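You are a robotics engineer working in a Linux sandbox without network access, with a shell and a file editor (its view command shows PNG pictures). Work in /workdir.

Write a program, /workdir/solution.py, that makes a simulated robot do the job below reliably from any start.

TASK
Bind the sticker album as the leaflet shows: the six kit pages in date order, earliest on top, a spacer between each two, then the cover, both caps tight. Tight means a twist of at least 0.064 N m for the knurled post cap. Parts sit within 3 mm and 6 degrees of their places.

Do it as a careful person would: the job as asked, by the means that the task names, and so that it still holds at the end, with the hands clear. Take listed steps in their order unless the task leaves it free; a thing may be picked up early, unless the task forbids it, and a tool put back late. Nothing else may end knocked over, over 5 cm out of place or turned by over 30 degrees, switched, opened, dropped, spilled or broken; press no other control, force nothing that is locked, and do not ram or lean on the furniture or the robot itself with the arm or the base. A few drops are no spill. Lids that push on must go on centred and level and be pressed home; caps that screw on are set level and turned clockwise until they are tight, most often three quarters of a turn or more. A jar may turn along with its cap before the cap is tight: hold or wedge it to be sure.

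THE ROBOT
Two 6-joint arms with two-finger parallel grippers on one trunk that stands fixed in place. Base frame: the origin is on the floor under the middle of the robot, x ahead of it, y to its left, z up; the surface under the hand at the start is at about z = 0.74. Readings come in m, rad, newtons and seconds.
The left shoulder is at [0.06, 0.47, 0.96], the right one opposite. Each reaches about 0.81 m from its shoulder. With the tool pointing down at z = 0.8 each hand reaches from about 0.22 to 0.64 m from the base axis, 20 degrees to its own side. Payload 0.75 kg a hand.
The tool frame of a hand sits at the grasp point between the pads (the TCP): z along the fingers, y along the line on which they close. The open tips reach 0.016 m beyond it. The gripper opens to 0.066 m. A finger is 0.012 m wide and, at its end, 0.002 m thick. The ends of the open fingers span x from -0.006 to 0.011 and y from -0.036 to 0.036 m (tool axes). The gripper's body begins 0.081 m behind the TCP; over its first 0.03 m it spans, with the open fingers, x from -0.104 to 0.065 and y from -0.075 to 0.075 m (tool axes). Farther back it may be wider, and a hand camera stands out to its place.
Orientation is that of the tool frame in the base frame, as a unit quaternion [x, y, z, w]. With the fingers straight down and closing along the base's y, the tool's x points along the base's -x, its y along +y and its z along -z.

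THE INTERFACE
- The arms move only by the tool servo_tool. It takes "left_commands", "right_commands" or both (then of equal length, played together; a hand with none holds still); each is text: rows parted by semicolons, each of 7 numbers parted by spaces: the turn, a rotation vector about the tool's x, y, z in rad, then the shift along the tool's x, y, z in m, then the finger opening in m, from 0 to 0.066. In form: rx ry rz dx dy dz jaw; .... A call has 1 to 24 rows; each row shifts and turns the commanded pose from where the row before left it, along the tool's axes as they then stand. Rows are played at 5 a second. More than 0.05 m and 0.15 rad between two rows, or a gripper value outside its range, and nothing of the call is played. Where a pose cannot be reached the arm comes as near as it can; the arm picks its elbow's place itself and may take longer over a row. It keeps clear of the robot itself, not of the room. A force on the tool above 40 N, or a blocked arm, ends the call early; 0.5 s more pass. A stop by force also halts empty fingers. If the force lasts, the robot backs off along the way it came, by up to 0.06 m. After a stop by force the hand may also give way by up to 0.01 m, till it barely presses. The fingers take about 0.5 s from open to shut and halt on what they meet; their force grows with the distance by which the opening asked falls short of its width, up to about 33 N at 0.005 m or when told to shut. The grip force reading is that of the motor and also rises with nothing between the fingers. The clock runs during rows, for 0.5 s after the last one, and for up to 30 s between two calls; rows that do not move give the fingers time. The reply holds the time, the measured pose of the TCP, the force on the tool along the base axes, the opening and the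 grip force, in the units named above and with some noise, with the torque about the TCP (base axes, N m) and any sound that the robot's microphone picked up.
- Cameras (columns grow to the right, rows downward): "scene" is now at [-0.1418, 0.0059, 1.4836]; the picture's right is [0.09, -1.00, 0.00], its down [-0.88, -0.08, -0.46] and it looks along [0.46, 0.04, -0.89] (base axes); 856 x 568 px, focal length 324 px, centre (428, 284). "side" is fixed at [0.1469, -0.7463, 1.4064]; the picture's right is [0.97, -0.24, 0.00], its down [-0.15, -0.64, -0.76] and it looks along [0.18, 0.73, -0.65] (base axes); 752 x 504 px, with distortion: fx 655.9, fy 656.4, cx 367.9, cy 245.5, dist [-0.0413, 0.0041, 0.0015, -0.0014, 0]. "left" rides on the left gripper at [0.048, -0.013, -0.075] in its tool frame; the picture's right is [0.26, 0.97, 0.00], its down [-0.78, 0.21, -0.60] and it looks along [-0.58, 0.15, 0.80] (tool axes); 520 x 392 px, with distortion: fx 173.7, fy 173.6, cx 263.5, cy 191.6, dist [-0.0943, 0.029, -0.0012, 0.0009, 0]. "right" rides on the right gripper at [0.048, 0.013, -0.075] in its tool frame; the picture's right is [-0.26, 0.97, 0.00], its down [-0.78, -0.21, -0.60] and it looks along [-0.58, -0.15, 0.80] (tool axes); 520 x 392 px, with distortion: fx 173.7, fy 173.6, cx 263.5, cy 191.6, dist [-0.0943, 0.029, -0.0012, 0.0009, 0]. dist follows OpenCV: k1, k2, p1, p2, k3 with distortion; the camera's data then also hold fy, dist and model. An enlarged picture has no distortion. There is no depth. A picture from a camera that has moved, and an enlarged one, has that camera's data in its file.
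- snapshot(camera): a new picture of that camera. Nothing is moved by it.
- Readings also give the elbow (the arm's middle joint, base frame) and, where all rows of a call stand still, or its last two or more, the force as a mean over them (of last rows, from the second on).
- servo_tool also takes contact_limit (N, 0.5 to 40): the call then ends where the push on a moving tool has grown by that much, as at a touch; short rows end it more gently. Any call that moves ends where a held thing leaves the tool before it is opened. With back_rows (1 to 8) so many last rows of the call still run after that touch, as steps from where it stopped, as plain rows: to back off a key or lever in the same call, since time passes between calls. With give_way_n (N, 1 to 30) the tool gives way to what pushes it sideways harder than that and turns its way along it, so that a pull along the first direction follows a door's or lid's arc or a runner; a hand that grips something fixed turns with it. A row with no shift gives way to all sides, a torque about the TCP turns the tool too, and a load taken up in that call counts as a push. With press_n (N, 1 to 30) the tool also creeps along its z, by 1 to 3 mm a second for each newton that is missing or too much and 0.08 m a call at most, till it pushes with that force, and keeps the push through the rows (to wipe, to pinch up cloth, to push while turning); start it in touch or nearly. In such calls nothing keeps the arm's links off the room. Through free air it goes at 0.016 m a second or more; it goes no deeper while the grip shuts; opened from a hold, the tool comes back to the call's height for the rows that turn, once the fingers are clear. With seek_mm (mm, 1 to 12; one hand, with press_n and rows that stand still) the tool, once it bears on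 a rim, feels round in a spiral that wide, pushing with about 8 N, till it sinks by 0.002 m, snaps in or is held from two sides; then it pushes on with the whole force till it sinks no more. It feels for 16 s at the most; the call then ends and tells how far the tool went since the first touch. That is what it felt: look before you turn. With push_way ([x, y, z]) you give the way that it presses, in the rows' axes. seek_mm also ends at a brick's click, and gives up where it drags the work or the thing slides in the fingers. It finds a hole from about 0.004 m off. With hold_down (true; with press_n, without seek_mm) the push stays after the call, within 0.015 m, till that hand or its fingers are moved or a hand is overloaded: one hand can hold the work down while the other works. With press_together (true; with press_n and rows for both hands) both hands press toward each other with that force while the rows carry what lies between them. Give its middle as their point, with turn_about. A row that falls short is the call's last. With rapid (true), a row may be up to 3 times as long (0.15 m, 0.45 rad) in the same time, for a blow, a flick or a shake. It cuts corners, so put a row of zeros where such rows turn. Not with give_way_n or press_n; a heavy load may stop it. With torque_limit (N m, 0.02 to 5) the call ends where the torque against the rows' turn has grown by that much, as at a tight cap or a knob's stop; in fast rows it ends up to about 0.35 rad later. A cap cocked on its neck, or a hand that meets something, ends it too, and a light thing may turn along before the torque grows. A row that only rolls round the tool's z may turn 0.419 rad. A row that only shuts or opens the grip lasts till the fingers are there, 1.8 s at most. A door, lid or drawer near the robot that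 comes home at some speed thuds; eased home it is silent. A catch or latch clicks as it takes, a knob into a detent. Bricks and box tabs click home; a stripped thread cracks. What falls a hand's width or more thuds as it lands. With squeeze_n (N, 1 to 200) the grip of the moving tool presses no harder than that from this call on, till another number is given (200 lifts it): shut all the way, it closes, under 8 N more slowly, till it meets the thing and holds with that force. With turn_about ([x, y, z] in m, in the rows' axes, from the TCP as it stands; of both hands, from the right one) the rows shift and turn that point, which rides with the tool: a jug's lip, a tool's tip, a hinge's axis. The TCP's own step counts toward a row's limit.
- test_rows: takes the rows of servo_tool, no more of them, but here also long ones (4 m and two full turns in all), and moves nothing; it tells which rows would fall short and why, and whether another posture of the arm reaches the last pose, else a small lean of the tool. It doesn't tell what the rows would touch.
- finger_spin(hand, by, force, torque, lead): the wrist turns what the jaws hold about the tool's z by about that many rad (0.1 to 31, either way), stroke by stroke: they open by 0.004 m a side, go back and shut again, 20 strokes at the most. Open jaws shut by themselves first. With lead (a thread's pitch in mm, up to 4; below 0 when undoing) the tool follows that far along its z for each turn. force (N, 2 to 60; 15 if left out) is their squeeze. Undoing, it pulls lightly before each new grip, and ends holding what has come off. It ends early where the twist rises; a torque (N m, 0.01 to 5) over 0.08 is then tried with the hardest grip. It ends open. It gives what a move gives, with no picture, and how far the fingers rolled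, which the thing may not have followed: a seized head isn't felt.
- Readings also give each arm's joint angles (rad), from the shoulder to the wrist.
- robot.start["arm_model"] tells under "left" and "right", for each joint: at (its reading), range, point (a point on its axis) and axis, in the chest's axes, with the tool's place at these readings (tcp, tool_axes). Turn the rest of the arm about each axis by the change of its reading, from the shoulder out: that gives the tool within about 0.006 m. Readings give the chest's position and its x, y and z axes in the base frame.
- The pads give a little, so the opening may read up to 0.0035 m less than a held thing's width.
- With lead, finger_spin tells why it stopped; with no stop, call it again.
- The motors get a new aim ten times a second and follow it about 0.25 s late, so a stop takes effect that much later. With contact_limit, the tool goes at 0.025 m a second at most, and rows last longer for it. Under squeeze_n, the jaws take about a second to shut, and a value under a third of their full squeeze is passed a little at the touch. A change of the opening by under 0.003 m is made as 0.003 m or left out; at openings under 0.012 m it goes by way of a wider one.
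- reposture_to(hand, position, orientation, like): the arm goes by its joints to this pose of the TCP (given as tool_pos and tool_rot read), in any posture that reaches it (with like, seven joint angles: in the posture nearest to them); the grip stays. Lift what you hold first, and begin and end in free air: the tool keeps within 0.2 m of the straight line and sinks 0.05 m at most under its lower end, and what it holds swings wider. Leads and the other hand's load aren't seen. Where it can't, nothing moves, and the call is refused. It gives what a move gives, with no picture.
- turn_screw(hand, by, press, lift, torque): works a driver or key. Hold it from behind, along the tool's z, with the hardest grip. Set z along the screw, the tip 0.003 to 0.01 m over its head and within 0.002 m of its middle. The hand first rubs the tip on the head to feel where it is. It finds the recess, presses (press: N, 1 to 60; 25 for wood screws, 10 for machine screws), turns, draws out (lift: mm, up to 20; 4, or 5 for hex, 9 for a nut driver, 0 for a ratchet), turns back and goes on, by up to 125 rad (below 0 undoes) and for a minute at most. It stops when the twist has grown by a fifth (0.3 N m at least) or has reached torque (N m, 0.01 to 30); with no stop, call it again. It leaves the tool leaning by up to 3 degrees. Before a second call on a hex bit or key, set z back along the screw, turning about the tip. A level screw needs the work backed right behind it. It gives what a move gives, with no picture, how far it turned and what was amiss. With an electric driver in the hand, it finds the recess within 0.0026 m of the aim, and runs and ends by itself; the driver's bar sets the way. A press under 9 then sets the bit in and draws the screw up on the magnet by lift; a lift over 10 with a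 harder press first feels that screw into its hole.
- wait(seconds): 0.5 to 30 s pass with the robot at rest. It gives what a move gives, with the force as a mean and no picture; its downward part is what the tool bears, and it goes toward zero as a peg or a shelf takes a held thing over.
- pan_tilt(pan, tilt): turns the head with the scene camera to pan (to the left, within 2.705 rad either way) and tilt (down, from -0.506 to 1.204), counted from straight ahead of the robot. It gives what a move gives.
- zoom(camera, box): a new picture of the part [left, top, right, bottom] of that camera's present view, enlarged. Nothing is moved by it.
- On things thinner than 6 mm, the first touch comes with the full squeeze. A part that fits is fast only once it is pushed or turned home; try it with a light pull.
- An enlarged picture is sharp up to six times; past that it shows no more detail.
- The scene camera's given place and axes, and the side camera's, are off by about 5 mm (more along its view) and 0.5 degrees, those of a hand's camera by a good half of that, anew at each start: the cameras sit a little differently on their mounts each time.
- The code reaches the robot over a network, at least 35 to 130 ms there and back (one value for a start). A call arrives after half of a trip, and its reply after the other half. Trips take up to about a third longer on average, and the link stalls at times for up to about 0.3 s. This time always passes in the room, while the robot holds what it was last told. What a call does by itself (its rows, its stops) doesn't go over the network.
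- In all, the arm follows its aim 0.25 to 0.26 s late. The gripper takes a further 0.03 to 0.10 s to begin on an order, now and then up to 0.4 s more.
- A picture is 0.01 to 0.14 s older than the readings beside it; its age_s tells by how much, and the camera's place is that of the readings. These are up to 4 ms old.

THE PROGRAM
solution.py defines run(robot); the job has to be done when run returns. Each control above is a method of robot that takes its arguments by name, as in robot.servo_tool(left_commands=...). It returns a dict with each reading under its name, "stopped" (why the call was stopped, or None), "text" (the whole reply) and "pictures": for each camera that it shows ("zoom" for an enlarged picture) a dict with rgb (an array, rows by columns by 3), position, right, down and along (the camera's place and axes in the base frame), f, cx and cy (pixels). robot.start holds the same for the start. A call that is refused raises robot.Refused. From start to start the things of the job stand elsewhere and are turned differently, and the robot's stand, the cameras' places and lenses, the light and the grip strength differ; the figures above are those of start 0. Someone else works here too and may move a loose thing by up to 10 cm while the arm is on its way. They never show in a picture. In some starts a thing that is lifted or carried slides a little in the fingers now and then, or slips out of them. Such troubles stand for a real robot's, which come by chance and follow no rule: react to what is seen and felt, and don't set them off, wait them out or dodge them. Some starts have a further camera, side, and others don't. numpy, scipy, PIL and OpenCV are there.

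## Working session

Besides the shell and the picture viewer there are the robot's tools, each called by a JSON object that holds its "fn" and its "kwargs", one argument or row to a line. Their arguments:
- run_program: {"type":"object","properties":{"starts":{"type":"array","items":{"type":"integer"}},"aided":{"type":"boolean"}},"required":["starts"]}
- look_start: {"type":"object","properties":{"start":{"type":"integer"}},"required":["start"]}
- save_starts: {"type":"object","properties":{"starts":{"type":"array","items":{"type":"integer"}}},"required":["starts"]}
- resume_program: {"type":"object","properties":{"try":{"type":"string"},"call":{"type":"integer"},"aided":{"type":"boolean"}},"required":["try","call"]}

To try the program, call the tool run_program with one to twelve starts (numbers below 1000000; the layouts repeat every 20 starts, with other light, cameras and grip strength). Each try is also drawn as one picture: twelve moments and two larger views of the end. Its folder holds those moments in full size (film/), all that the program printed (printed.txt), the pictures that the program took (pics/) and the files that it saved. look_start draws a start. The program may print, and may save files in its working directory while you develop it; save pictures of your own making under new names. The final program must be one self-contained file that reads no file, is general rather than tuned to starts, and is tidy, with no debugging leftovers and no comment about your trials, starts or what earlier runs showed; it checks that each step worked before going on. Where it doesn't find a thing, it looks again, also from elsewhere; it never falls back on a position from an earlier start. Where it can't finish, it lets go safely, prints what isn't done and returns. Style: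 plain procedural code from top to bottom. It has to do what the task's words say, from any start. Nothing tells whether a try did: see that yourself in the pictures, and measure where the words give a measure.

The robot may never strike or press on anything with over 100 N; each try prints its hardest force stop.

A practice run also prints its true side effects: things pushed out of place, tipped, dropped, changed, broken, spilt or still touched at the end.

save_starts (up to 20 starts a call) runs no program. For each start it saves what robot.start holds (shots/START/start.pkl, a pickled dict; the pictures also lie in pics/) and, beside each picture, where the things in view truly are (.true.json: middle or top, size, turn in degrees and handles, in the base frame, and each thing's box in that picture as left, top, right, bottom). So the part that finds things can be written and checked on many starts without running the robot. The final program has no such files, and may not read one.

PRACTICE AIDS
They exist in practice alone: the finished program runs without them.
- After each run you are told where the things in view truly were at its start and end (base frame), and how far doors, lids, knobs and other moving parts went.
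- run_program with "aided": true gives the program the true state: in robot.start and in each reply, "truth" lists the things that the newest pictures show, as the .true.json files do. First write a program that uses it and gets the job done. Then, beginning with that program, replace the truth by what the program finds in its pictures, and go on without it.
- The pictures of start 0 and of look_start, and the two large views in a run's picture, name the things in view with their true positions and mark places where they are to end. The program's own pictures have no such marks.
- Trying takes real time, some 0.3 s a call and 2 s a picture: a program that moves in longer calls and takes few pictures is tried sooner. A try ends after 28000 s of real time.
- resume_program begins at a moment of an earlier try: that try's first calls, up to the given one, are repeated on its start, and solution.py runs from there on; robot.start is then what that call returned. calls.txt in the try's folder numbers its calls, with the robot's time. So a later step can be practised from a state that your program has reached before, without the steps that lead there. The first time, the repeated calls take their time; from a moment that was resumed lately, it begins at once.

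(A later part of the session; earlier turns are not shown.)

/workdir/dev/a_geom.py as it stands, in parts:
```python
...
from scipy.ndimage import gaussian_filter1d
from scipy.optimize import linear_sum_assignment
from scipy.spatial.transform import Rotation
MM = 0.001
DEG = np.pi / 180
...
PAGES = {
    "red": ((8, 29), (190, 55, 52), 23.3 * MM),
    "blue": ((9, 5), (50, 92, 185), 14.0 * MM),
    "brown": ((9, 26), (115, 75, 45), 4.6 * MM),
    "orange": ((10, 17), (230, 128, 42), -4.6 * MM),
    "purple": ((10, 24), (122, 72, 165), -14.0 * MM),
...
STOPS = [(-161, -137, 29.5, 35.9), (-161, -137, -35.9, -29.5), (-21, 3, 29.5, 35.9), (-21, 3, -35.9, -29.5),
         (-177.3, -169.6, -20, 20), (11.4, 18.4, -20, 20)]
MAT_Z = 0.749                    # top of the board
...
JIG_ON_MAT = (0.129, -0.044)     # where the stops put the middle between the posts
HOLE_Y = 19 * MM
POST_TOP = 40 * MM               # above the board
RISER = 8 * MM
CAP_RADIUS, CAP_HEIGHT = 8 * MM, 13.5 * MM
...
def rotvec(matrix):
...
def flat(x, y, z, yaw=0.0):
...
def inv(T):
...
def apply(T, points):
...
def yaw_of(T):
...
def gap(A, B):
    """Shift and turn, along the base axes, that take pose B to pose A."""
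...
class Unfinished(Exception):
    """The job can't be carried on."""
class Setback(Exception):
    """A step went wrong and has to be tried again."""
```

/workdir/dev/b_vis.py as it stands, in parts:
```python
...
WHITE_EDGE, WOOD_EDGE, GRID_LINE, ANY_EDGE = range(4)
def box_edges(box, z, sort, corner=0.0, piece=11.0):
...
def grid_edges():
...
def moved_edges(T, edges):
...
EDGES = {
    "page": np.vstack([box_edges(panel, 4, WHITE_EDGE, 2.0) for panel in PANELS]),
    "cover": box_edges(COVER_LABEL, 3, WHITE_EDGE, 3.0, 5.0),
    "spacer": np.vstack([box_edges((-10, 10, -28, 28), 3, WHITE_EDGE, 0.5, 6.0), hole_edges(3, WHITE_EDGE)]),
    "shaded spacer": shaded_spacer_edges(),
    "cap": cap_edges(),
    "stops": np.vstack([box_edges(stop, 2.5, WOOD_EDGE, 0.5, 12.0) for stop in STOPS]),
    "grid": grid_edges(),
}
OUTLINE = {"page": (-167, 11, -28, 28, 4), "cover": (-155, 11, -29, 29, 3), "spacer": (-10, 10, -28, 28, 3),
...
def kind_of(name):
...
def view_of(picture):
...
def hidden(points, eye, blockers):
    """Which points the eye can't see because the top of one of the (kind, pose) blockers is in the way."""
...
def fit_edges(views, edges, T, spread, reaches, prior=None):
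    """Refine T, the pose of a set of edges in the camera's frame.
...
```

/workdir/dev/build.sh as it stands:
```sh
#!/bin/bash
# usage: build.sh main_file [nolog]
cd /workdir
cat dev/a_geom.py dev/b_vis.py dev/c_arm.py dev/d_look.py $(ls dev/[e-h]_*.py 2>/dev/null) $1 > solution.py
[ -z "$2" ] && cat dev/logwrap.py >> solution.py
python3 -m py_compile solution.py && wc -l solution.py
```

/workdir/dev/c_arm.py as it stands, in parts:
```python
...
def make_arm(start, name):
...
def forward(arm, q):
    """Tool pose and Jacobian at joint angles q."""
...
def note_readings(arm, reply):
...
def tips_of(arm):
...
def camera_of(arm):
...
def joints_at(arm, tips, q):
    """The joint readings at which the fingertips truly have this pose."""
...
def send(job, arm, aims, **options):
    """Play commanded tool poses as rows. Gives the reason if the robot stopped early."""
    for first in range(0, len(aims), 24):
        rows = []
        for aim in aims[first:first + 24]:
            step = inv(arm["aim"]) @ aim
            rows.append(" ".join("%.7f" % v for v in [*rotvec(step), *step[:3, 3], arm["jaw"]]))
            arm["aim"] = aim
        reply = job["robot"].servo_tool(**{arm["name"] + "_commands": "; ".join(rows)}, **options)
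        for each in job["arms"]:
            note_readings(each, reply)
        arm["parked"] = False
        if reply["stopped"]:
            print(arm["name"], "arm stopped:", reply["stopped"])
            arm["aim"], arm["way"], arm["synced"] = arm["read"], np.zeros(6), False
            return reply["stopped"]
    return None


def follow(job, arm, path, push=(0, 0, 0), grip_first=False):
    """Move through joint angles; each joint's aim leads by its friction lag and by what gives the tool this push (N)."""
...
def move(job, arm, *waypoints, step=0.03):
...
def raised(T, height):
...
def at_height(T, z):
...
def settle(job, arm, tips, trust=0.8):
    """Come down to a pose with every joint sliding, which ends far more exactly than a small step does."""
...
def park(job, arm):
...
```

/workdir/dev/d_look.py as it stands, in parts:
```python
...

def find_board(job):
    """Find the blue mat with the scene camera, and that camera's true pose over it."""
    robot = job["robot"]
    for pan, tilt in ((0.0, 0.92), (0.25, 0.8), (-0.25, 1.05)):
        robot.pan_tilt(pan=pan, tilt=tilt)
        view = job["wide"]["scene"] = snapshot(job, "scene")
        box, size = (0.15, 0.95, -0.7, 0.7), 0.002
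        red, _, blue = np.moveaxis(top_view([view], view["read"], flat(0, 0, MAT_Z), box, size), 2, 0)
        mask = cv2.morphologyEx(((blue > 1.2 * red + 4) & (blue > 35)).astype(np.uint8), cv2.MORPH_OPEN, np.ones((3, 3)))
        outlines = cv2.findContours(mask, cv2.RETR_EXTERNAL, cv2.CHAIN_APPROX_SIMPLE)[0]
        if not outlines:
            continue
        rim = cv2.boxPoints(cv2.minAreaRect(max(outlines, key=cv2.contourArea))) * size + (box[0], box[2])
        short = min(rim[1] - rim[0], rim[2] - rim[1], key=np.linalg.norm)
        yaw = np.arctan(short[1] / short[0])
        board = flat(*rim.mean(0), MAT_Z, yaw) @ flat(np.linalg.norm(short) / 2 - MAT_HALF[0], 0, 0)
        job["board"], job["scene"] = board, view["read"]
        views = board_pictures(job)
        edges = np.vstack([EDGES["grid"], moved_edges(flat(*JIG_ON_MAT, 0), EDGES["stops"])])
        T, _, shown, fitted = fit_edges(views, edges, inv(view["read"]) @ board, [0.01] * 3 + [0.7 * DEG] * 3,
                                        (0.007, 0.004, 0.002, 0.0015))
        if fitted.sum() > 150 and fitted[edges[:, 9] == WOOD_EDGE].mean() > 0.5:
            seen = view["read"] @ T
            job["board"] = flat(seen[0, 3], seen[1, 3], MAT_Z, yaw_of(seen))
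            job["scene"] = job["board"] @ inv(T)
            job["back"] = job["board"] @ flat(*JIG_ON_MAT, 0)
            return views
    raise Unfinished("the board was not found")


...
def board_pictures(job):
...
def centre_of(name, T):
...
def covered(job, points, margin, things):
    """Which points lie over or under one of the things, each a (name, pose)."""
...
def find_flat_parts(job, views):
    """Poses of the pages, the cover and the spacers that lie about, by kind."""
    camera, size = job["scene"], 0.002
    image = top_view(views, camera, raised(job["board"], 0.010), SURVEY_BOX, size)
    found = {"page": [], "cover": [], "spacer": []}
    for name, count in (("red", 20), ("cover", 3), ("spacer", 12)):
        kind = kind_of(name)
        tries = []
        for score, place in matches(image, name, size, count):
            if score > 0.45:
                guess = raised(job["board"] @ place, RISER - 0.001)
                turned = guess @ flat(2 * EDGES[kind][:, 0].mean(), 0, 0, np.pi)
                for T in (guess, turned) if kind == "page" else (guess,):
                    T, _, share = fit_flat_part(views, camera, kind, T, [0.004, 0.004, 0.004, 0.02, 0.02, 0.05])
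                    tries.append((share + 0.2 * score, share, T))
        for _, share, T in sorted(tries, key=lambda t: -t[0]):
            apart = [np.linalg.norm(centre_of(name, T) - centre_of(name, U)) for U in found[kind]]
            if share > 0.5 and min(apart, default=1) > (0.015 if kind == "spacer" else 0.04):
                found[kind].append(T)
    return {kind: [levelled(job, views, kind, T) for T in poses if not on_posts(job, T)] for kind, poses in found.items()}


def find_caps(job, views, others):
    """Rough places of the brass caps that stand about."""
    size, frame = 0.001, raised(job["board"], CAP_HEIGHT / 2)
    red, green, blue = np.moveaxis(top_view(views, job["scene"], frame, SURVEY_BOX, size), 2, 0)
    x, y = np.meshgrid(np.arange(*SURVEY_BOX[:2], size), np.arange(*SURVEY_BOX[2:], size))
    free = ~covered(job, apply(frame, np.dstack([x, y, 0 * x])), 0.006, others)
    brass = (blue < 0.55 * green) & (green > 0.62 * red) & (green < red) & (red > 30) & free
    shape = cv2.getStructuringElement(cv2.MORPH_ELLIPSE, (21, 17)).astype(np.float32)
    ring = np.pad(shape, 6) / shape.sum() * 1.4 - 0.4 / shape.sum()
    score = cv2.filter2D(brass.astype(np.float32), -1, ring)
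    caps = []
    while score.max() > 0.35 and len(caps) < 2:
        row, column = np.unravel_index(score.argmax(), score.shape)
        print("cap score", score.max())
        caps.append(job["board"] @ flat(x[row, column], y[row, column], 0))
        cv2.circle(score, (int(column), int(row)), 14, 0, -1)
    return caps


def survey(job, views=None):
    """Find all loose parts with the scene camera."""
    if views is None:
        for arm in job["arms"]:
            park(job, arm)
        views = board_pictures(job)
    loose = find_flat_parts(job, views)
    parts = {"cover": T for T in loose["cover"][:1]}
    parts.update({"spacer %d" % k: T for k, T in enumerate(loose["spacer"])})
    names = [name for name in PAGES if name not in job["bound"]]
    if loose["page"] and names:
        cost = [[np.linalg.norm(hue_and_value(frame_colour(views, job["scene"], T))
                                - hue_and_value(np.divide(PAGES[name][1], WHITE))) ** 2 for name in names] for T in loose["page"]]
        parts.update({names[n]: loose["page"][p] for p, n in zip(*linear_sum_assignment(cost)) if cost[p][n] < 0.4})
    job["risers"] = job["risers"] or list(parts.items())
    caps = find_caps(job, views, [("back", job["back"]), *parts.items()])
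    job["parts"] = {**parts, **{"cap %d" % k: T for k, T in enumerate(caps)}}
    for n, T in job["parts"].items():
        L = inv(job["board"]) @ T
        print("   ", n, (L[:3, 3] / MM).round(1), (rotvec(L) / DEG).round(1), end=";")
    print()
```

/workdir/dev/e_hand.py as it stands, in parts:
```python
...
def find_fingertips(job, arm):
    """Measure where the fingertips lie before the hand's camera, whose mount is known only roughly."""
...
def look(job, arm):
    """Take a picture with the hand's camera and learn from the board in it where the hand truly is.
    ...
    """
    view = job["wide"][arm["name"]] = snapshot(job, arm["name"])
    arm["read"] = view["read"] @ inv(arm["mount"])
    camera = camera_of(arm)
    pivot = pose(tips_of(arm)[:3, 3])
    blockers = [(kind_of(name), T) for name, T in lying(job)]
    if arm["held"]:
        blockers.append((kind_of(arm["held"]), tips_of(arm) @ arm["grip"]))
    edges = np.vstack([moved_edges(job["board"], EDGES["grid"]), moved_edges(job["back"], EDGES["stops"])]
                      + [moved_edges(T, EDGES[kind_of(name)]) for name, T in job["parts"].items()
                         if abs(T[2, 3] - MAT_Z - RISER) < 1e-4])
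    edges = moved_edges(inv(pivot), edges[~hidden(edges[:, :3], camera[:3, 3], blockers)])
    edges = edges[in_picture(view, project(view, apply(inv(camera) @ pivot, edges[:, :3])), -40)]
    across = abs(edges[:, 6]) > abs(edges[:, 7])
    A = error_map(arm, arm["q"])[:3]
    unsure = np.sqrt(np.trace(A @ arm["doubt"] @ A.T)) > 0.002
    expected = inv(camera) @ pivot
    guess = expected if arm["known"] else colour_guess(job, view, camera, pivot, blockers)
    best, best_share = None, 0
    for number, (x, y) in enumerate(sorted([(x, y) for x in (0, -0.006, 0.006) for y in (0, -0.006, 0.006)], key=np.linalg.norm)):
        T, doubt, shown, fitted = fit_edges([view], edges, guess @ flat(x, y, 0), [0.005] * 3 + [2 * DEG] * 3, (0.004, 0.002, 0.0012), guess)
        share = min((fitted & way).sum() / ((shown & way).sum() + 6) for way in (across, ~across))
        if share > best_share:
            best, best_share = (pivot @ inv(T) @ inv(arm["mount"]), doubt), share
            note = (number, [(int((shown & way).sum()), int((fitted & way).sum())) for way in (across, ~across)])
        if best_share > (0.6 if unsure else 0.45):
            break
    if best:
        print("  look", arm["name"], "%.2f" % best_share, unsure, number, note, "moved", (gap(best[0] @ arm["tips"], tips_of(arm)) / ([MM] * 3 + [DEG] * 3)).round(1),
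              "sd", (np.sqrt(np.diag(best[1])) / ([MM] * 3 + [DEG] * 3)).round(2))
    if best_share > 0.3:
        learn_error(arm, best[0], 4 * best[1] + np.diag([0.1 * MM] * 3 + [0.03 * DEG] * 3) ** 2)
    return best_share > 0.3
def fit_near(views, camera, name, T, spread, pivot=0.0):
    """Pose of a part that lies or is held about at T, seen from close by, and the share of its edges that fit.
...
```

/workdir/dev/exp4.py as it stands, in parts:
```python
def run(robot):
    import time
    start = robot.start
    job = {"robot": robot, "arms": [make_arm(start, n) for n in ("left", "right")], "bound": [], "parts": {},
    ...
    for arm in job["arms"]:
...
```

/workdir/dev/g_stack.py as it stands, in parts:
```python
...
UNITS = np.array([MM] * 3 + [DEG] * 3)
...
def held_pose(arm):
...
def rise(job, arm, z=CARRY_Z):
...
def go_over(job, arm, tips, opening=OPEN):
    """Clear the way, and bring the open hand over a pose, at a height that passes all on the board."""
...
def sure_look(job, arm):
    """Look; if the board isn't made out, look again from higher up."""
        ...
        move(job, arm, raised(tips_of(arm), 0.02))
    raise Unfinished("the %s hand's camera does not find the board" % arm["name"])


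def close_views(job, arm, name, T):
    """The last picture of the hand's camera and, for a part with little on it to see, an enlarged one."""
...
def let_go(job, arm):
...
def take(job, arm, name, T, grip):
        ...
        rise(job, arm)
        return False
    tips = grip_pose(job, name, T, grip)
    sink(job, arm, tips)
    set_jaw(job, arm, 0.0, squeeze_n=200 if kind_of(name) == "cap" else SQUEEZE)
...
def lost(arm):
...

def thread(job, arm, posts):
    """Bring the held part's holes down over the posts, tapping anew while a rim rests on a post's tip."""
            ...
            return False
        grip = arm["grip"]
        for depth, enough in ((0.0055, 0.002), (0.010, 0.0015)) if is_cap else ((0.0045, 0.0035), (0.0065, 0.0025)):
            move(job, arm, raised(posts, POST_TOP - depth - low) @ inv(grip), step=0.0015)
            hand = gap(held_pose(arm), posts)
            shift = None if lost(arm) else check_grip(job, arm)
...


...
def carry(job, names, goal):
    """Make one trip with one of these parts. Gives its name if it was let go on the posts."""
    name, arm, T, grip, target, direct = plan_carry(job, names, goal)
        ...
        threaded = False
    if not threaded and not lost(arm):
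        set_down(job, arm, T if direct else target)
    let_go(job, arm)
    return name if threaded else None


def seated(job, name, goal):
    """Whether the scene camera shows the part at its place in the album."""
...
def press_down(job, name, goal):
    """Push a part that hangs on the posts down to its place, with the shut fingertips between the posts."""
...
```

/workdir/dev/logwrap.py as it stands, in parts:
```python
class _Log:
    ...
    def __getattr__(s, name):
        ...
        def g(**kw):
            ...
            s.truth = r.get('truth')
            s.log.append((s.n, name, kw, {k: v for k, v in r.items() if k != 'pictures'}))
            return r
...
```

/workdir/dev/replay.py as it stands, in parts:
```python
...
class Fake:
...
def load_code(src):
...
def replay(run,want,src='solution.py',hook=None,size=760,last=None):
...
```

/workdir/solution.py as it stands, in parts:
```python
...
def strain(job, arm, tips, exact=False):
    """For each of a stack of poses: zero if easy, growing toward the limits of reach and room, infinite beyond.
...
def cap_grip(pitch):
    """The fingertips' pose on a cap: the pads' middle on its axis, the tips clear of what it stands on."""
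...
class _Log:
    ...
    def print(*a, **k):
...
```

```bash
cd /workdir
python - <<'E'
def sub(p, a, b, n=1):
    s=open(p).read()
    assert s.count(a)>=1, (p,a)
    open(p,'w').write(s.replace(a,b) if n==0 else s.replace(a,b,n))
sub('dev/a_geom.py','import linear_sum_assignment','import linear_sum_assignment, nnls')
# send: keep the aim unless the call is accepted
sub('dev/c_arm.py','''        rows = []
        for aim in aims[first:first + 24]:
            step = inv(arm["aim"]) @ aim
            rows.append(" ".join("%.7f" % v for v in [*rotvec(step), *step[:3, 3], arm["jaw"]]))
            arm["aim"] = aim
        reply = job["robot"].servo_tool(**{arm["name"] + "_commands": "; ".join(rows)}, **options)
        for each in job["arms"]:
            note_readings(each, reply)
        arm["parked"] = False
''','''        batch = [arm["aim"], *aims[first:first + 24]]
        steps = [inv(a) @ b for a, b in zip(batch, batch[1:])]
        rows = "; ".join(" ".join("%.7f" % v for v in [*rotvec(step), *step[:3, 3], arm["jaw"]]) for step in steps)
        reply = job["robot"].servo_tool(**{arm["name"] + "_commands": rows}, **options)
        for each in job["arms"]:
            note_readings(each, reply)
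        arm["aim"], arm["parked"] = batch[-1], False
''')
# look: choice among starts, marks
sub('dev/e_hand.py','''np.vstack([moved_edges(job["board"], EDGES["grid"]), moved_edges(job["back"], EDGES["stops"])]
                      + [moved''','''np.vstack(job["marks"] + [moved''')
sub('dev/e_hand.py','''job["parts"].items()
                         if abs(T[2, 3] - MAT_Z - RISER) < 1e-4])''','''job["parts"].items()
                                      if abs(T[2, 3] - MAT_Z - RISER) < 1e-4])''')
sub('dev/e_hand.py','''    best, best_share = None, 0
''','''    best, best_score, best_share = None, 0, 0
''')
sub('dev/e_hand.py','''        if share > best_share:
            best, best_share = (pivot @ inv(T) @ inv(arm["mount"]), doubt), share
''','''        score = share + 2 * fitted.sum() / (shown.sum() + 12) - (not unsure) * np.linalg.norm(gap(T, guess)[:3]) / 0.04
        if score > best_score:
            best, best_score, best_share = (pivot @ inv(T) @ inv(arm["mount"]), doubt), score, share
''')
# board and survey
sub('dev/d_look.py','''        edges = np.vstack([EDGES["grid"], moved_edges(flat(*JIG_ON_MAT, 0), EDGES["stops"])])
        T, _, shown, fitted = fit_edges(views, edges, inv(view["read"]) @ board, [0.01] * 3 + [0.7 * DEG] * 3,
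                                        (0.007, 0.004, 0.002, 0.0015))
        if fitted.sum() > 150 and fitted[edges[:, 9] == WOOD_EDGE].mean() > 0.5:
            seen = view["read"] @ T
            job["board"] = flat(seen[0, 3], seen[1, 3], MAT_Z, yaw_of(seen))
            job["scene"] = job["board"] @ inv(T)
            job["back"] = job["board"] @ flat(*JIG_ON_MAT, 0)
            return views
''','''        T = fit_board(job, views, [0.01] * 3 + [0.7 * DEG] * 3)
        if T is not None:
            seen = view["read"] @ T
            job["board"] = flat(seen[0, 3], seen[1, 3], MAT_Z, yaw_of(seen))
            job["scene"] = job["board"] @ inv(T)
            job["back"] = job["board"] @ flat(*JIG_ON_MAT, 0)
            job["marks"] = [moved_edges(job["board"], EDGES["board"])]
            return views
''')
sub('dev/d_look.py','''def find_board(job):''','''def fit_board(job, views, spread):
    """The board's pose in the scene camera's frame, or None."""
    T, _, _, fitted = fit_edges(views, EDGES["board"], inv(job["scene"]) @ job["board"], spread, (0.007, 0.004, 0.002, 0.0015))
    return T if fitted.sum() > 150 and fitted[EDGES["board"][:, 9] == WOOD_EDGE].mean() > 0.5 else None


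def find_board(job):''')
sub('dev/b_vis.py','''    "stops": np.vstack([box_edges(stop, 2.5, WOOD_EDGE, 0.5, 12.0) for stop in STOPS]),
    "grid": grid_edges(),
''','''    "board": np.vstack([grid_edges()] + [moved_edges(flat(*JIG_ON_MAT, 0), box_edges(stop, 2.5, WOOD_EDGE, 0.5, 12.0))
                                         for stop in STOPS]),
''')
sub('dev/d_look.py','''        views = board_pictures(job)
    loose =''','''        views = board_pictures(job)
        T = fit_board(job, views, [0.003, 0.003, 1e-5, 1e-5, 1e-5, 0.5 * DEG])
        if T is not None:
            job["scene"] = job["board"] @ inv(T)
    loose =''')
sub('dev/d_look.py','''            if score > 0.45:
''','''            if score > 0.45 and centre_of(name, place)[0] < LEAFLET_X - 0.015:
''')
sub('dev/d_look.py','''    free = ~covered(job, apply(frame, np.dstack([x, y, 0 * x])), 0.006, others)
''','''    points = apply(frame, np.dstack([x, y, 0 * x]))
    behind = hidden(points.reshape(-1, 3), job["scene"][:3, 3], [(kind_of(name), T) for name, T in job["bound"].items()])
    free = ~covered(job, points, 0.006, others) & ~behind.reshape(x.shape) & (x < LEAFLET_X)
''')
sub('dev/a_geom.py','''HOLE_Y =''','''LEAFLET_X = 0.190                # the leaflet's foot, from the middle of the mat
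HOLE_Y =''')
# taps
sub('dev/g_stack.py','''    raise Unfinished("the %s hand's camera''','''    raise Setback("the %s hand's camera''')
sub('dev/g_stack.py','''def thread(job, arm, posts):''','''def lower(job, arm, T):
    """Bring the held part a few millimetres down toward T with no joint turning back, which friction would make inexact."""
    here, way = held_pose(arm), np.where(arm["way"] < 0, -1, 1)
    tool, J = forward(arm, arm["q"])
    J[:3] += np.cross(J[3:].T, here[:3, 3] - tool[:3, 3]).T
    weight = np.array([1, 1, 0.5, 0.02, 0.02, 0.03])
    step = way * nnls(np.vstack([weight[:, None] * J * way, 0.01 * np.eye(6)]), np.r_[weight * gap(T, here), np.zeros(6)])[0]
    follow(job, arm, [arm["q"] + step * share for share in (0.25, 0.5, 0.75, 1)])


def thread(job, arm, posts):''')
sub('dev/g_stack.py','''        grip = arm["grip"]
        for depth''','''        for depth''')
sub('dev/g_stack.py','''            move(job, arm, raised(posts, POST_TOP - depth - low) @ inv(grip), step=0.0015)
''','''            lower(job, arm, raised(posts, POST_TOP - depth - low) @ inv(grip) @ arm["grip"])
''')
sub('dev/g_stack.py','''            return False
        for depth''','''            return False
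        grip = arm["grip"]
        for depth''')
sub('dev/g_stack.py','''    if not threaded and not lost(arm):
''','''    arm["misses"] += direct and not threaded
    if not threaded and not lost(arm):
''')
E
cat > dev/h_caps.py <<'E'

# ---------------------------------------------------------------- the caps

CAP_OPENING = 0.030
CAP_SEAT, THREAD_LEAD, THREAD_TURNS = 32 * MM, 0.8 * MM, 4
SHORT_STROKE = 30 * DEG
PRESS = 4.5                      # N, down on a cap while it is turned
TIGHT = 0.064                    # N m


def plan_strokes(job, cap):
    """Choose how a hand swings round a cap's axis: the arm, its grip, the heading at which a stroke ends, its greatest angle."""
    yaws = np.arange(95, -96, -5) * DEG
    options = []
    for arm in job["arms"]:
        for pitch in np.arange(0, 49, 4) * DEG:
            poses = np.array([flat(*cap[:3, 3], yaw) @ cap_grip(pitch) for yaw in yaws])
            cost = strain(job, arm, poses, True)
            for first in range(len(yaws)):
                for last in range(first + 6, min(first + 31, len(yaws))):
                    worst = cost[first:last + 1].max()
                    options.append((30 / (last - first) + worst / 3 + pitch, arm, pitch, first, last, worst))
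    cost, arm, pitch, first, last, worst = min(options, key=lambda option: option[0])
    if cost == np.inf:
        raise Unfinished("no hand can turn the cap")
    print("STROKES", arm["name"], "pitch %.0f from %.0f to %.0f worst %.1f" % (pitch / DEG, yaws[first] / DEG, yaws[last] / DEG, worst))
    return {"arm": arm, "cap": cap, "grip": cap_grip(pitch), "end": yaws[last], "longest": yaws[first] - yaws[last],
            "drift": np.zeros(3)}


def cap_height(job, arm, cap):
    """How high the underside of the cap on a post stands above the board, seen with the hand's camera, or None."""
    for _ in range(2):
        look(job, arm)
        camera = camera_of(arm)
        T = flat(*cap[:3, 3], np.arctan2(*(cap[:3, 3] - camera[:3, 3])[1::-1]))
        U, share = fit_near(close_views(job, arm, "cap", T), camera, "cap", T, (0.001, 0.0012, 0.004, DEG, DEG, 0.1 * DEG))
        print("  cap %.2f" % share, (gap(U, at_height(T, MAT_Z)) / UNITS).round(2))
        if share > 0.5 and np.linalg.norm(gap(U, T)[:2]) < 0.004:
            return U[2, 3] - MAT_Z
    return None


def axis_at(work, angle):
    """The cap's frame as the hand has to meet it, so far before the end of a stroke."""
    return flat(*work["cap"][:3, 3] + work["drift"] * (1 - angle / work["longest"]), work["end"] + angle)


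def arc(work, grip, first, last):
    """Joint angles that swing the hand round the cap's axis from one angle to another."""
    path = [work["arm"]["q"]]
    for angle in np.linspace(first, last, int(abs(last - first) / (7.5 * DEG)) + 2):
        path.append(joints_at(work["arm"], axis_at(work, angle) @ grip, path[-1]))
    return path[1:]


def report(what, arm, T):
    print("  " + what, (gap(tips_of(arm), T) / UNITS).round(1), arm["force"], arm["torque"], "%.1f" % (arm["width"] / MM))


def swing_open(job, work, first, last):
    """Open the hand, swing it round the cap, and learn the joints' lag from where it ends."""
    arm = work["arm"]
    arm["jaw"] = CAP_OPENING
    path = arc(work, work["grip"], first, last)
    if not follow(job, arm, path[1:], grip_first=True):
        arm["lag"] = arm["lag"] + 0.3 * np.clip(arm["q"] - path[-1], -0.02, 0.02) * (1 + np.outer([-1, 1], arm["way"])) / 2
    report("open", arm, axis_at(work, last) @ work["grip"])


def stroke(job, work, angle):
    """Grip the cap and turn it clockwise. Gives the twist that is felt at the end, with the wrist's friction in it.

    The hand presses toward the album's middle all the while, which keeps the album down between its stops.
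    Where the cap holds the hand off its path, the next stroke gives way by as much.
    """
    arm = work["arm"]
    arm["jaw"] = 0.0
    send(job, arm, [arm["aim"]], squeeze_n=200)
    if abs(arm["width"] - 2 * CAP_RADIUS + 0.001) > 0.003:
        raise Setback("the fingers missed the cap")
    report("shut", arm, axis_at(work, angle) @ work["grip"])
    held = inv(axis_at(work, angle)) @ tips_of(arm)
    held[1, 3] = 0
    path = arc(work, held, angle, 0)
    toward = apply(job["back"], (-0.018, 0.005, 0)) - work["cap"][:3, 3] - (0, 0, CAP_HEIGHT / 2)
    push = PRESS * toward / -toward[2]
    follow(job, arm, path, push)
    twist, miss = arm["torque"][2], gap(tips_of(arm), axis_at(work, 0) @ held)
    report("turned", arm, axis_at(work, 0) @ held)
    follow(job, arm, path[-1:], 0.4 * push)
    if angle > 2 * SHORT_STROKE:
        work["drift"][:2] = np.clip(work["drift"][:2] + 0.5 * miss[:2], -0.003, 0.003)
    for each in job["arms"]:
        each["doubt"][[12, 13, 17], [12, 13, 17]] += np.array([0.4 * MM, 0.4 * MM, 0.1 * DEG]) ** 2
    return twist


def screw_down(job, seat):
    """Turn the cap that sits on a post until it is tight.

    Even the hardest grip slips on the cap long before its thread strips, so it is turned till the twist has grown
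    and stays; near the thread's end the strokes are short, since the fingers creep off a cap on which they slip.
    """
    work = plan_strokes(job, raised(seat, THREAD_TURNS * THREAD_LEAD))
    arm, longest = work["arm"], work["longest"]
    start = axis_at(work, longest) @ work["grip"]
    go_over(job, arm, start, CAP_OPENING)
    for clearance in (0.012, 0.0):
        sure_look(job, arm)
        settle(job, arm, raised(start, clearance))
    look(job, arm)
    swing_open(job, work, longest, 0)
    look(job, arm)
    turned, twists, grown = 0.0, [], np.zeros(2)
    while turned < 2 * np.pi * THREAD_TURNS + SHORT_STROKE or grown.mean() < TIGHT:
        if turned > 2 * np.pi * (THREAD_TURNS + 1):
            raise Unfinished("a cap does not get tight")
        angle = np.clip(2 * np.pi * THREAD_TURNS - 0.5 * SHORT_STROKE - turned, SHORT_STROKE, longest)
        swing_open(job, work, 0, angle)
        if len(twists) % 2:
            look(job, arm)
        twists.append(stroke(job, work, angle))
        turned += angle
        grown = np.array(twists[-2:]) - np.median(twists[:9])
        print("stroke %.2f turns" % (turned / 2 / np.pi), grown, work["drift"] / MM)
        work["cap"] = raised(seat, THREAD_LEAD * max(THREAD_TURNS - turned / 2 / np.pi, 0))
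    swing_open(job, work, 0, SHORT_STROKE)
    height = cap_height(job, arm, seat)
    rise(job, arm)
    if height and abs(height - CAP_SEAT) > 0.0018:
        raise Unfinished("a cap has not gone down to its seat")
E
cat > dev/main.py <<'E'


# ---------------------------------------------------------------- the job

def steps(job):
    """(part, place) in order: the pages from the latest to the earliest, a spacer between each two, cover and caps."""
    levels = []
    for number, name in enumerate(sorted(PAGES, key=lambda name: PAGES[name][0], reverse=True)):
        levels += [(name, 3 + 4 * number), ("spacer", 4 + 4 * number)]
    levels[-1] = ("cover", 3 + 4 * len(PAGES))
    return ([(name, raised(job["back"], level * MM)) for name, level in levels]
            + [("cap", job["back"] @ flat(0, y, CAP_SEAT)) for y in (HOLE_Y, -HOLE_Y)])


def in_place(job, arm, name, goal):
    """See that a part which the arm has let go on the posts is there, and push it down if it hangs."""
    if kind_of(name) == "cap":
        return cap_height(job, arm, raised(goal, THREAD_TURNS * THREAD_LEAD)) is not None
    if not seated(job, name, goal):
        press_down(job, name, goal)
        return seated(job, name, goal)
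    return True


def bind(job, wanted, goal):
    """Bring one part to its place on the posts, starting afresh from a look at the board after any other trip."""
    for arm in job["arms"]:
        arm["misses"] = 0
    for _ in range(10):
        names = [name for name in job["parts"] if name.split()[0] == wanted]
        try:
            arm = names and carry(job, names, goal)
            if arm and in_place(job, arm, wanted, goal):
                job["bound"][wanted if wanted in (*PAGES, "cover") else "%s bound %d" % (wanted, len(job["bound"]))] = goal
                return
        except (Setback, job["robot"].Refused) as trouble:
            print("Trying again:", trouble)
            clear_hands(job)
        survey(job)
    raise Unfinished("the %s could not be put on the posts" % wanted)


def tighten(job):
    """Screw both caps down. The album hides the mat from the hands' cameras here, so they steer by the cover's label too."""
    job["marks"].append(moved_edges(job["bound"]["cover"], EDGES["cover"]))
    for _, seat in steps(job)[-2:]:
        screw_down(job, seat)


def clear_hands(job):
    for arm in job["arms"]:
        if arm["held"] or not arm["parked"]:
            let_go(job, arm)
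        park(job, arm)


def run(robot):
    np.set_printoptions(suppress=True, precision=2, linewidth=200)
    start = robot.start
    job = {"robot": robot, "arms": [make_arm(start, name) for name in ("left", "right")], "bound": {}, "parts": {}, "risers": [],
           "wide": {name: view_of(start["pictures"][name]) for name in ("left", "right")}}
    try:
        for arm in job["arms"]:
            park(job, arm)
            find_fingertips(job, arm)
        survey(job, find_board(job))
        for name, goal in steps(job):
            bind(job, name, goal)
        tighten(job)
        print("Done: the album is bound.")
    except (Unfinished, Setback, robot.Refused) as trouble:
        print("Not done:", trouble)
    clear_hands(job)
E
python - <<'E'
def sub(p, a, b, n=1):
    s=open(p).read()
    assert s.count(a)>=1, (p,a)
    open(p,'w').write(s.replace(a,b,n))
sub('dev/g_stack.py','Gives its name if it was let go on the posts.','Gives the arm if it let the part go on the posts.')
sub('dev/g_stack.py','return name if threaded else None','return arm if threaded else None')
E
grep -n "EDGES\[\"grid\|EDGES\[\"stops\|job\[\"marks" dev/[a-h]_*.py; dev/build.sh dev/main.py; python -m pyflakes solution.py 2>&1 | head
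```

```text
dev/d_look.py:67:            job["marks"] = [moved_edges(job["board"], EDGES["board"])]
dev/e_hand.py:71:    edges = np.vstack(job["marks"] + [moved_edges(T, EDGES[kind_of(name)]) for name, T in job["parts"].items()
1545 solution.py
python3.13: No module named pyflakes
```

```bash
cd /workdir && python - <<'E'
s=open('dev/logwrap.py').read()
s=s.replace("s.log.append((s.n, name, kw, {k: v for k, v in r.items() if k != 'pictures'}))","import time\n            s.log.append((s.n, name, kw, {'real': time.time(), **{k: v for k, v in r.items() if k != 'pictures'}}))")
open('dev/logwrap.py','w').write(s)
E
dev/build.sh dev/main.py; timeout 100 python - <<'E'
import sys; sys.path.insert(0,'dev'); import replay
G=replay.load_code('solution.py'); F=replay.Fake('021_start6'); F.L=F.L[:60]
try: G['run'](F)
except replay.End: pass
E
```

```text
1546 solution.py
left tips 18 [ 4.19 -1.21 17.56] [0.04 0.03 0.02]
right tips 18 [ 4.57 -0.37 17.02] [-0.1  -0.02 -0.03]
cap score 0.67657995
cap score 0.56877327
    cover [ 129.1 -132.     8. ] [-0. -0. -0.];    spacer 0 [-99.9 210.    8. ] [ 0. -0.  0.];    spacer 1 [ -99.9 -299.9    8. ] [ -0.   0. 180.];    spacer 2 [ -99.8 -209.9    8. ] [ -0.    0.  179.9];    spacer 3 [-99.8 300.    8. ] [ -0.  -0. 180.];    spacer 4 [-99.8 120.    8. ] [ 0. -0.  0.];    orange [129.1  44.    8. ] [0. 0. 0.];    red [129.  131.9   8. ] [-0.  0. -0.];    brown [129.  307.9   8. ] [-0.  0. -0.];    blue [ 129.1 -308.     8. ] [0. 0. 0.];    green [129.  219.9   8. ] [-0.  0. -0.];    purple [ 129.1 -220.     8. ] [ 0. -0.  0.];    cap 0 [-105.  -80.    0.] [0. 0. 0.];    cap 1 [-104.  -10.    0.] [0. 0. 0.];
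PLAN green left cost 17.2 x -70 pitch 0 (array([-0.15, -0.06,  0.  ]), -90)
  look left 0.80 True 0 (0, [(133, 119), (103, 87)]) moved [-1.1  8.   1.  -0.2 -1.1 -0.9] sd [0.13 0.07 0.06 0.03 0.08 0.02]
  look left 0.67 False 0 (0, [(90, 70), (73, 53)]) moved [ 0.1  0.1 -0.4 -0.   0.1  0.1] sd [0.03 0.04 0.04 0.03 0.06 0.02]
  lying green 1.00 [ 0.   0.1  0.1 -0.1 -0.4  0. ]
  over [-0.4  0.9 10.9  0.   0.5  0. ]
  sunk [ 0.1 -0.4 -0.8  0.1 -0.2  0.1] extra 0.0 [-0.4 -0.2  1.3]
  width 55.3
  look left 0.61 False 0 (0, [(51, 35), (37, 27)]) moved [-0.1  0.3 -0.1 -0.  -0.1  0. ] sd [0.03 0.08 0.04 0.04 0.09 0.02]
  grip 0.94 [ 0.2 -0.3  1.3 -0.4 -0.6 -0.2]
  look left 0.70 True 0 (0, [(198, 159), (117, 86)]) moved [-1.7 -1.8  0.6 -0.   0.3 -0. ] sd [0.12 0.11 0.14 0.03 0.03 0.03]
  grip 0.96 [-0.  -0.  -0.  -0.  -0.1 -0. ]
  look left 0.48 False 0 (0, [(196, 136), (89, 46)]) moved [ 0.1 -0.4  0.1  0.   0.1 -0. ] sd [0.14 0.08 0.14 0.03 0.04 0.03]
  grip 1.00 [-0.   0.  -0.   0.   0.1 -0. ]
  sunk [-0.4 -1.6  1.3 -0.4  0.1  0.2] extra 0.0 [ 0.9 -0.1  0.7]
cap score 0.6282528
cap score 0.5576208
    cover [ 128.8 -132.     8. ] [-0.  0.  0.];    spacer 0 [ -99.9 -209.9    8. ] [-0. -0.  0.];    spacer 1 [-99.9 120.    8. ] [ 0. -0.  0.];    spacer 2 [ -99.8 -299.9    8. ] [ -0.    0.  179.9];    spacer 3 [-99.8 210.    8. ] [ 0. -0.  0.];    spacer 4 [-99.7 300.    8. ] [ 0. -0. -0.];    orange [129.  44.   8.] [-0.  0.  0.];    red [129.  131.9   8. ] [-0.  0. -0.];    brown [129.1 307.9   8. ] [-0.  0. -0.];    blue [ 129.1 -308.     8. ] [0. 0. 0.];    purple [ 129.1 -220.1    8. ] [0. 0. 0.];    green [-145.4  -59.4    0. ] [ -0.    0.  -89.8];    cap 0 [-105.  -80.    0.] [0. 0. 0.];    cap 1 [-105.  -10.    0.] [0. 0. 0.];
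PLAN green right cost 4.0 x -70 pitch 0 direct yaws -89 0 d 539
  look right 0.56 True 8 (0, [(179, 137), (102, 61)]) moved [ 0.7  4.2 -0.8  0.1  1.4 -1.6] sd [0.14 0.11 0.2  0.04 0.04 0.03]
  look right 0.57 False 0 (0, [(144, 113), (59, 37)]) moved [ 0.7 -0.3 -0.5 -0.1 -0.2 -0.1] sd [0.15 0.09 0.26 0.05 0.08 0.04]
  lying green 0.90 [-0.2 -0.1  0.4 -0.5 -0.2 -0. ]
  over [-0.7 -0.4 12.6  0.  -0.1 -0.2]
  sunk [-1.5 -1.6 -1.1 -0.4  0.2 -0.2] extra 0.0 [-1.4 -3.5  6. ]
  width 55.3
  look right 0.54 False 0 (0, [(119, 92), (46, 28)]) moved [-0.3 -0.2 -0.  -0.  -0.  -0. ] sd [0.17 0.09 0.4  0.07 0.14 0.04]
  grip 0.98 [-0.2  0.8  0.  -0.1 -0.1 -0.1]
  look right 0.82 True 0 (0, [(119, 103), (81, 72)]) moved [ 0.6  1.4  0.5 -0.4  0.2 -0. ] sd [0.06 0.07 0.04 0.02 0.05 0.01]
  grip 1.00 [-0.1 -0.1 -0.1 -0.   0.1 -0. ]
  look right 0.73 False 0 (0, [(89, 69), (67, 61)]) moved [0.2 0.2 0.3 0.  0.  0. ] sd [0.05 0.07 0.04 0.02 0.06 0.01]
  grip 1.00 [-0.  0.  0.  0. -0.  0.]
  lined False [-0.1  0.9  0.  -0.  -0.   0. ]
  lined False [ 0.6  0.7 -1.1 -0.1  0.2  0.1]
  lined False [-0.2 -0.7 -0.9 -0.   0.2 -0.1]
  look right 0.65 False 0 (0, [(89, 62), (65, 53)]) moved [-0. -0. -0. -0. -0. -0.] sd [0.05 0.07 0.04 0.02 0.06 0.01]
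  grip 1.00 [ 0.  0.  0. -0. -0.  0.]
  lined True [-0.5 -0.6 -0.8  0.   0.2 -0.1]
  lined False [ 1.3 -0.3  0.   0.3  0.1 -0. ]
  lined False [-0.3  0.2 -0.3  0.2 -0.2 -0. ]
  look right 0.66 False 0 (0, [(89, 63), (66, 53)]) moved [-0.1 -0.1 -0.1 -0.  -0.   0. ] sd [0.05 0.07 0.04 0.02 0.06 0.01]
  grip 1.00 [ 0.  0.  0. -0. -0.  0.]
  lined True [-0.4  0.6 -0.1  0.2 -0.2  0. ]
  look right 0.65 False 0 (0, [(79, 55), (61, 47)]) moved [-0.  -0.  -0.1  0.  -0.   0. ] sd [0.05 0.07 0.05 0.02 0.07 0.01]
  grip 1.00 [ 0.  -0.   1.2  0.1 -1.  -0. ]
TAP green 0 0.0045 [-1.2  0.3 34.7  0.1  0.2 -0. ] [-1.3  0.5 36.1  0.2 -0.8 -0.1] [-3.3 -3.   1.1]
SEATED green 54 1.00 [ 0.   0.7 -0.1  0.2  0.   0.1]
PLAN spacer 1 right cost 0.5 x 0 pitch 9 direct yaws 0 0 d 559
  look right 0.69 True 0 (0, [(358, 262), (231, 163)]) moved [ 1.1  0.2 -0.  -0.2  0.1 -0. ] sd [0.03 0.05 0.05 0.01 0.02 0.01]
```

{"fn": "run_program", "kwargs": {
  "starts": [18,6],
  "aided": true
}}

```text
start 18: the program ran to its end; ended at 1486 s after 1048 calls; force stops 0; side effects: none; picture: runs/022_start18/film.png
truly, at the start (base frame, m): green winter kit page middle [0.541, 0.3, 0.759], turned -90.0 degrees; spacer strip middle [0.39, 0.38, 0.758], turned -90.0 degrees; purple moon kit page middle [0.541, -0.14, 0.759], turned -90.0 degrees; spacer strip middle [0.39, 0.29, 0.758], turned -90.0 degrees; orange pumpkin kit page middle [0.541, 0.124, 0.759], turned -90.0 degrees; spacer strip middle [0.39, 0.2, 0.758], turned -90.0 degrees; brown acorn kit page middle [0.541, 0.388, 0.759], turned -90.0 degrees; spacer strip middle [0.39, -0.13, 0.758], turned -90.0 degrees; blue school kit page middle [0.541, -0.228, 0.759], turned -90.0 degrees; spacer strip middle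 [0.39, -0.22, 0.758], turned -90.0 degrees; red apple kit page middle [0.541, 0.212, 0.759], turned -90.0 degrees; album front cover middle [0.547, -0.052, 0.757], turned -90.0 degrees; knurled post cap middle [0.385, 0.071, 0.756], turned 90.0 degrees; knurled post cap middle [0.385, 0.001, 0.756], turned 90.0 degrees; album board middle [0.49, 0.08, 0.748], turned -90.0 degrees; album back cover middle [0.54, 0.036, 0.769], turned -90.0 degrees
truly, at the end (base frame, m): green winter kit page middle [0.541, 0.035, 0.754], turned -90.0 degrees; spacer strip middle [0.619, 0.035, 0.767], turned -90.0 degrees; purple moon kit page middle [0.541, 0.038, 0.758], turned -91.0 degrees; spacer strip middle [0.619, 0.036, 0.763], turned -91.0 degrees; orange pumpkin kit page middle [0.541, 0.037, 0.762], turned -91.0 degrees; spacer strip middle [0.619, 0.035, 0.771], turned -89.0 degrees; brown acorn kit page middle [0.541, 0.036, 0.766], turned -90.0 degrees; spacer strip middle [0.619, 0.036, 0.759], turned -91.0 degrees; blue school kit page middle [0.541, 0.037, 0.771], turned -90.0 degrees; spacer strip middle [0.619, 0.036, 0.755], turned -90.0 degrees; red apple kit page middle [0.54, 0.036, 0.775], turned -90.0 degrees; album front cover middle [0.547, -0.052, 0.757], turned -90.0 degrees; knurled post cap middle [0.385, 0.071, 0.756], turned 90.0 degrees; knurled post cap middle [0.385, 0.001, 0.756], turned 90.0 degrees
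353 left arm stopped: stopped in row 4 (left hand): the arm was blocked (hand on something outside); the commanded pose is now the measured one
1048 Not done: the cover could not be put on the posts

start 6: the program ran to its end; ended at 942 s after 657 calls; force stops 0; side effects: none; picture: runs/022_start6/film.png
truly, at the start (base frame, m): green winter kit page middle [0.441, 0.15, 0.759], turned -90.0 degrees; spacer strip middle [0.29, 0.23, 0.758], turned -90.0 degrees; purple moon kit page middle [0.441, -0.29, 0.759], turned -90.0 degrees; spacer strip middle [0.29, 0.14, 0.758], turned -90.0 degrees; orange pumpkin kit page middle [0.441, -0.026, 0.759], turned -90.0 degrees; spacer strip middle [0.29, 0.05, 0.758], turned -90.0 degrees; brown acorn kit page middle [0.441, 0.238, 0.759], turned -90.0 degrees; spacer strip middle [0.29, -0.28, 0.758], turned -90.0 degrees; blue school kit page middle [0.441, -0.378, 0.759], turned -90.0 degrees; spacer strip middle [0.29, -0.37, 0.758], turned -90.0 degrees; red apple kit page middle [0.441, 0.062, 0.759], turned -90.0 degrees; album front cover middle [0.447, -0.202, 0.757], turned -90.0 degrees; knurled post cap middle [0.285, -0.079, 0.756], turned 90.0 degrees; knurled post cap middle [0.285, -0.149, 0.756], turned 90.0 degrees; album board middle [0.39, -0.07, 0.748], turned -90.0 degrees; album back cover middle [0.44, -0.114, 0.769], turned -90.0 degrees
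truly, at the end (base frame, m): green winter kit page middle [0.429, -0.119, 0.754], turned -91.0 degrees; spacer strip middle [0.507, -0.121, 0.767], turned -91.0 degrees; purple moon kit page middle [0.429, -0.119, 0.758], turned -91.0 degrees; spacer strip middle [0.507, -0.12, 0.771], turned -90.0 degrees; orange pumpkin kit page middle [0.429, -0.119, 0.762], turned -91.0 degrees; spacer strip middle [0.507, -0.12, 0.754], turned -91.0 degrees; brown acorn kit page middle [0.429, -0.12, 0.766], turned -91.0 degrees; spacer strip middle [0.507, -0.121, 0.759], turned -91.0 degrees; blue school kit page middle [0.429, -0.12, 0.77], turned -90.0 degrees; spacer strip middle [0.507, -0.12, 0.763], turned -91.0 degrees; red apple kit page middle [0.429, -0.12, 0.775], turned -90.0 degrees; album front cover middle [0.435, -0.12, 0.777], turned -90.0 degrees; knurled post cap middle [0.508, -0.102, 0.788], turned 50.0 degrees; knurled post cap middle [0.507, -0.14, 0.788], turned 14.0 degrees
655 Done: the album is bound.
```

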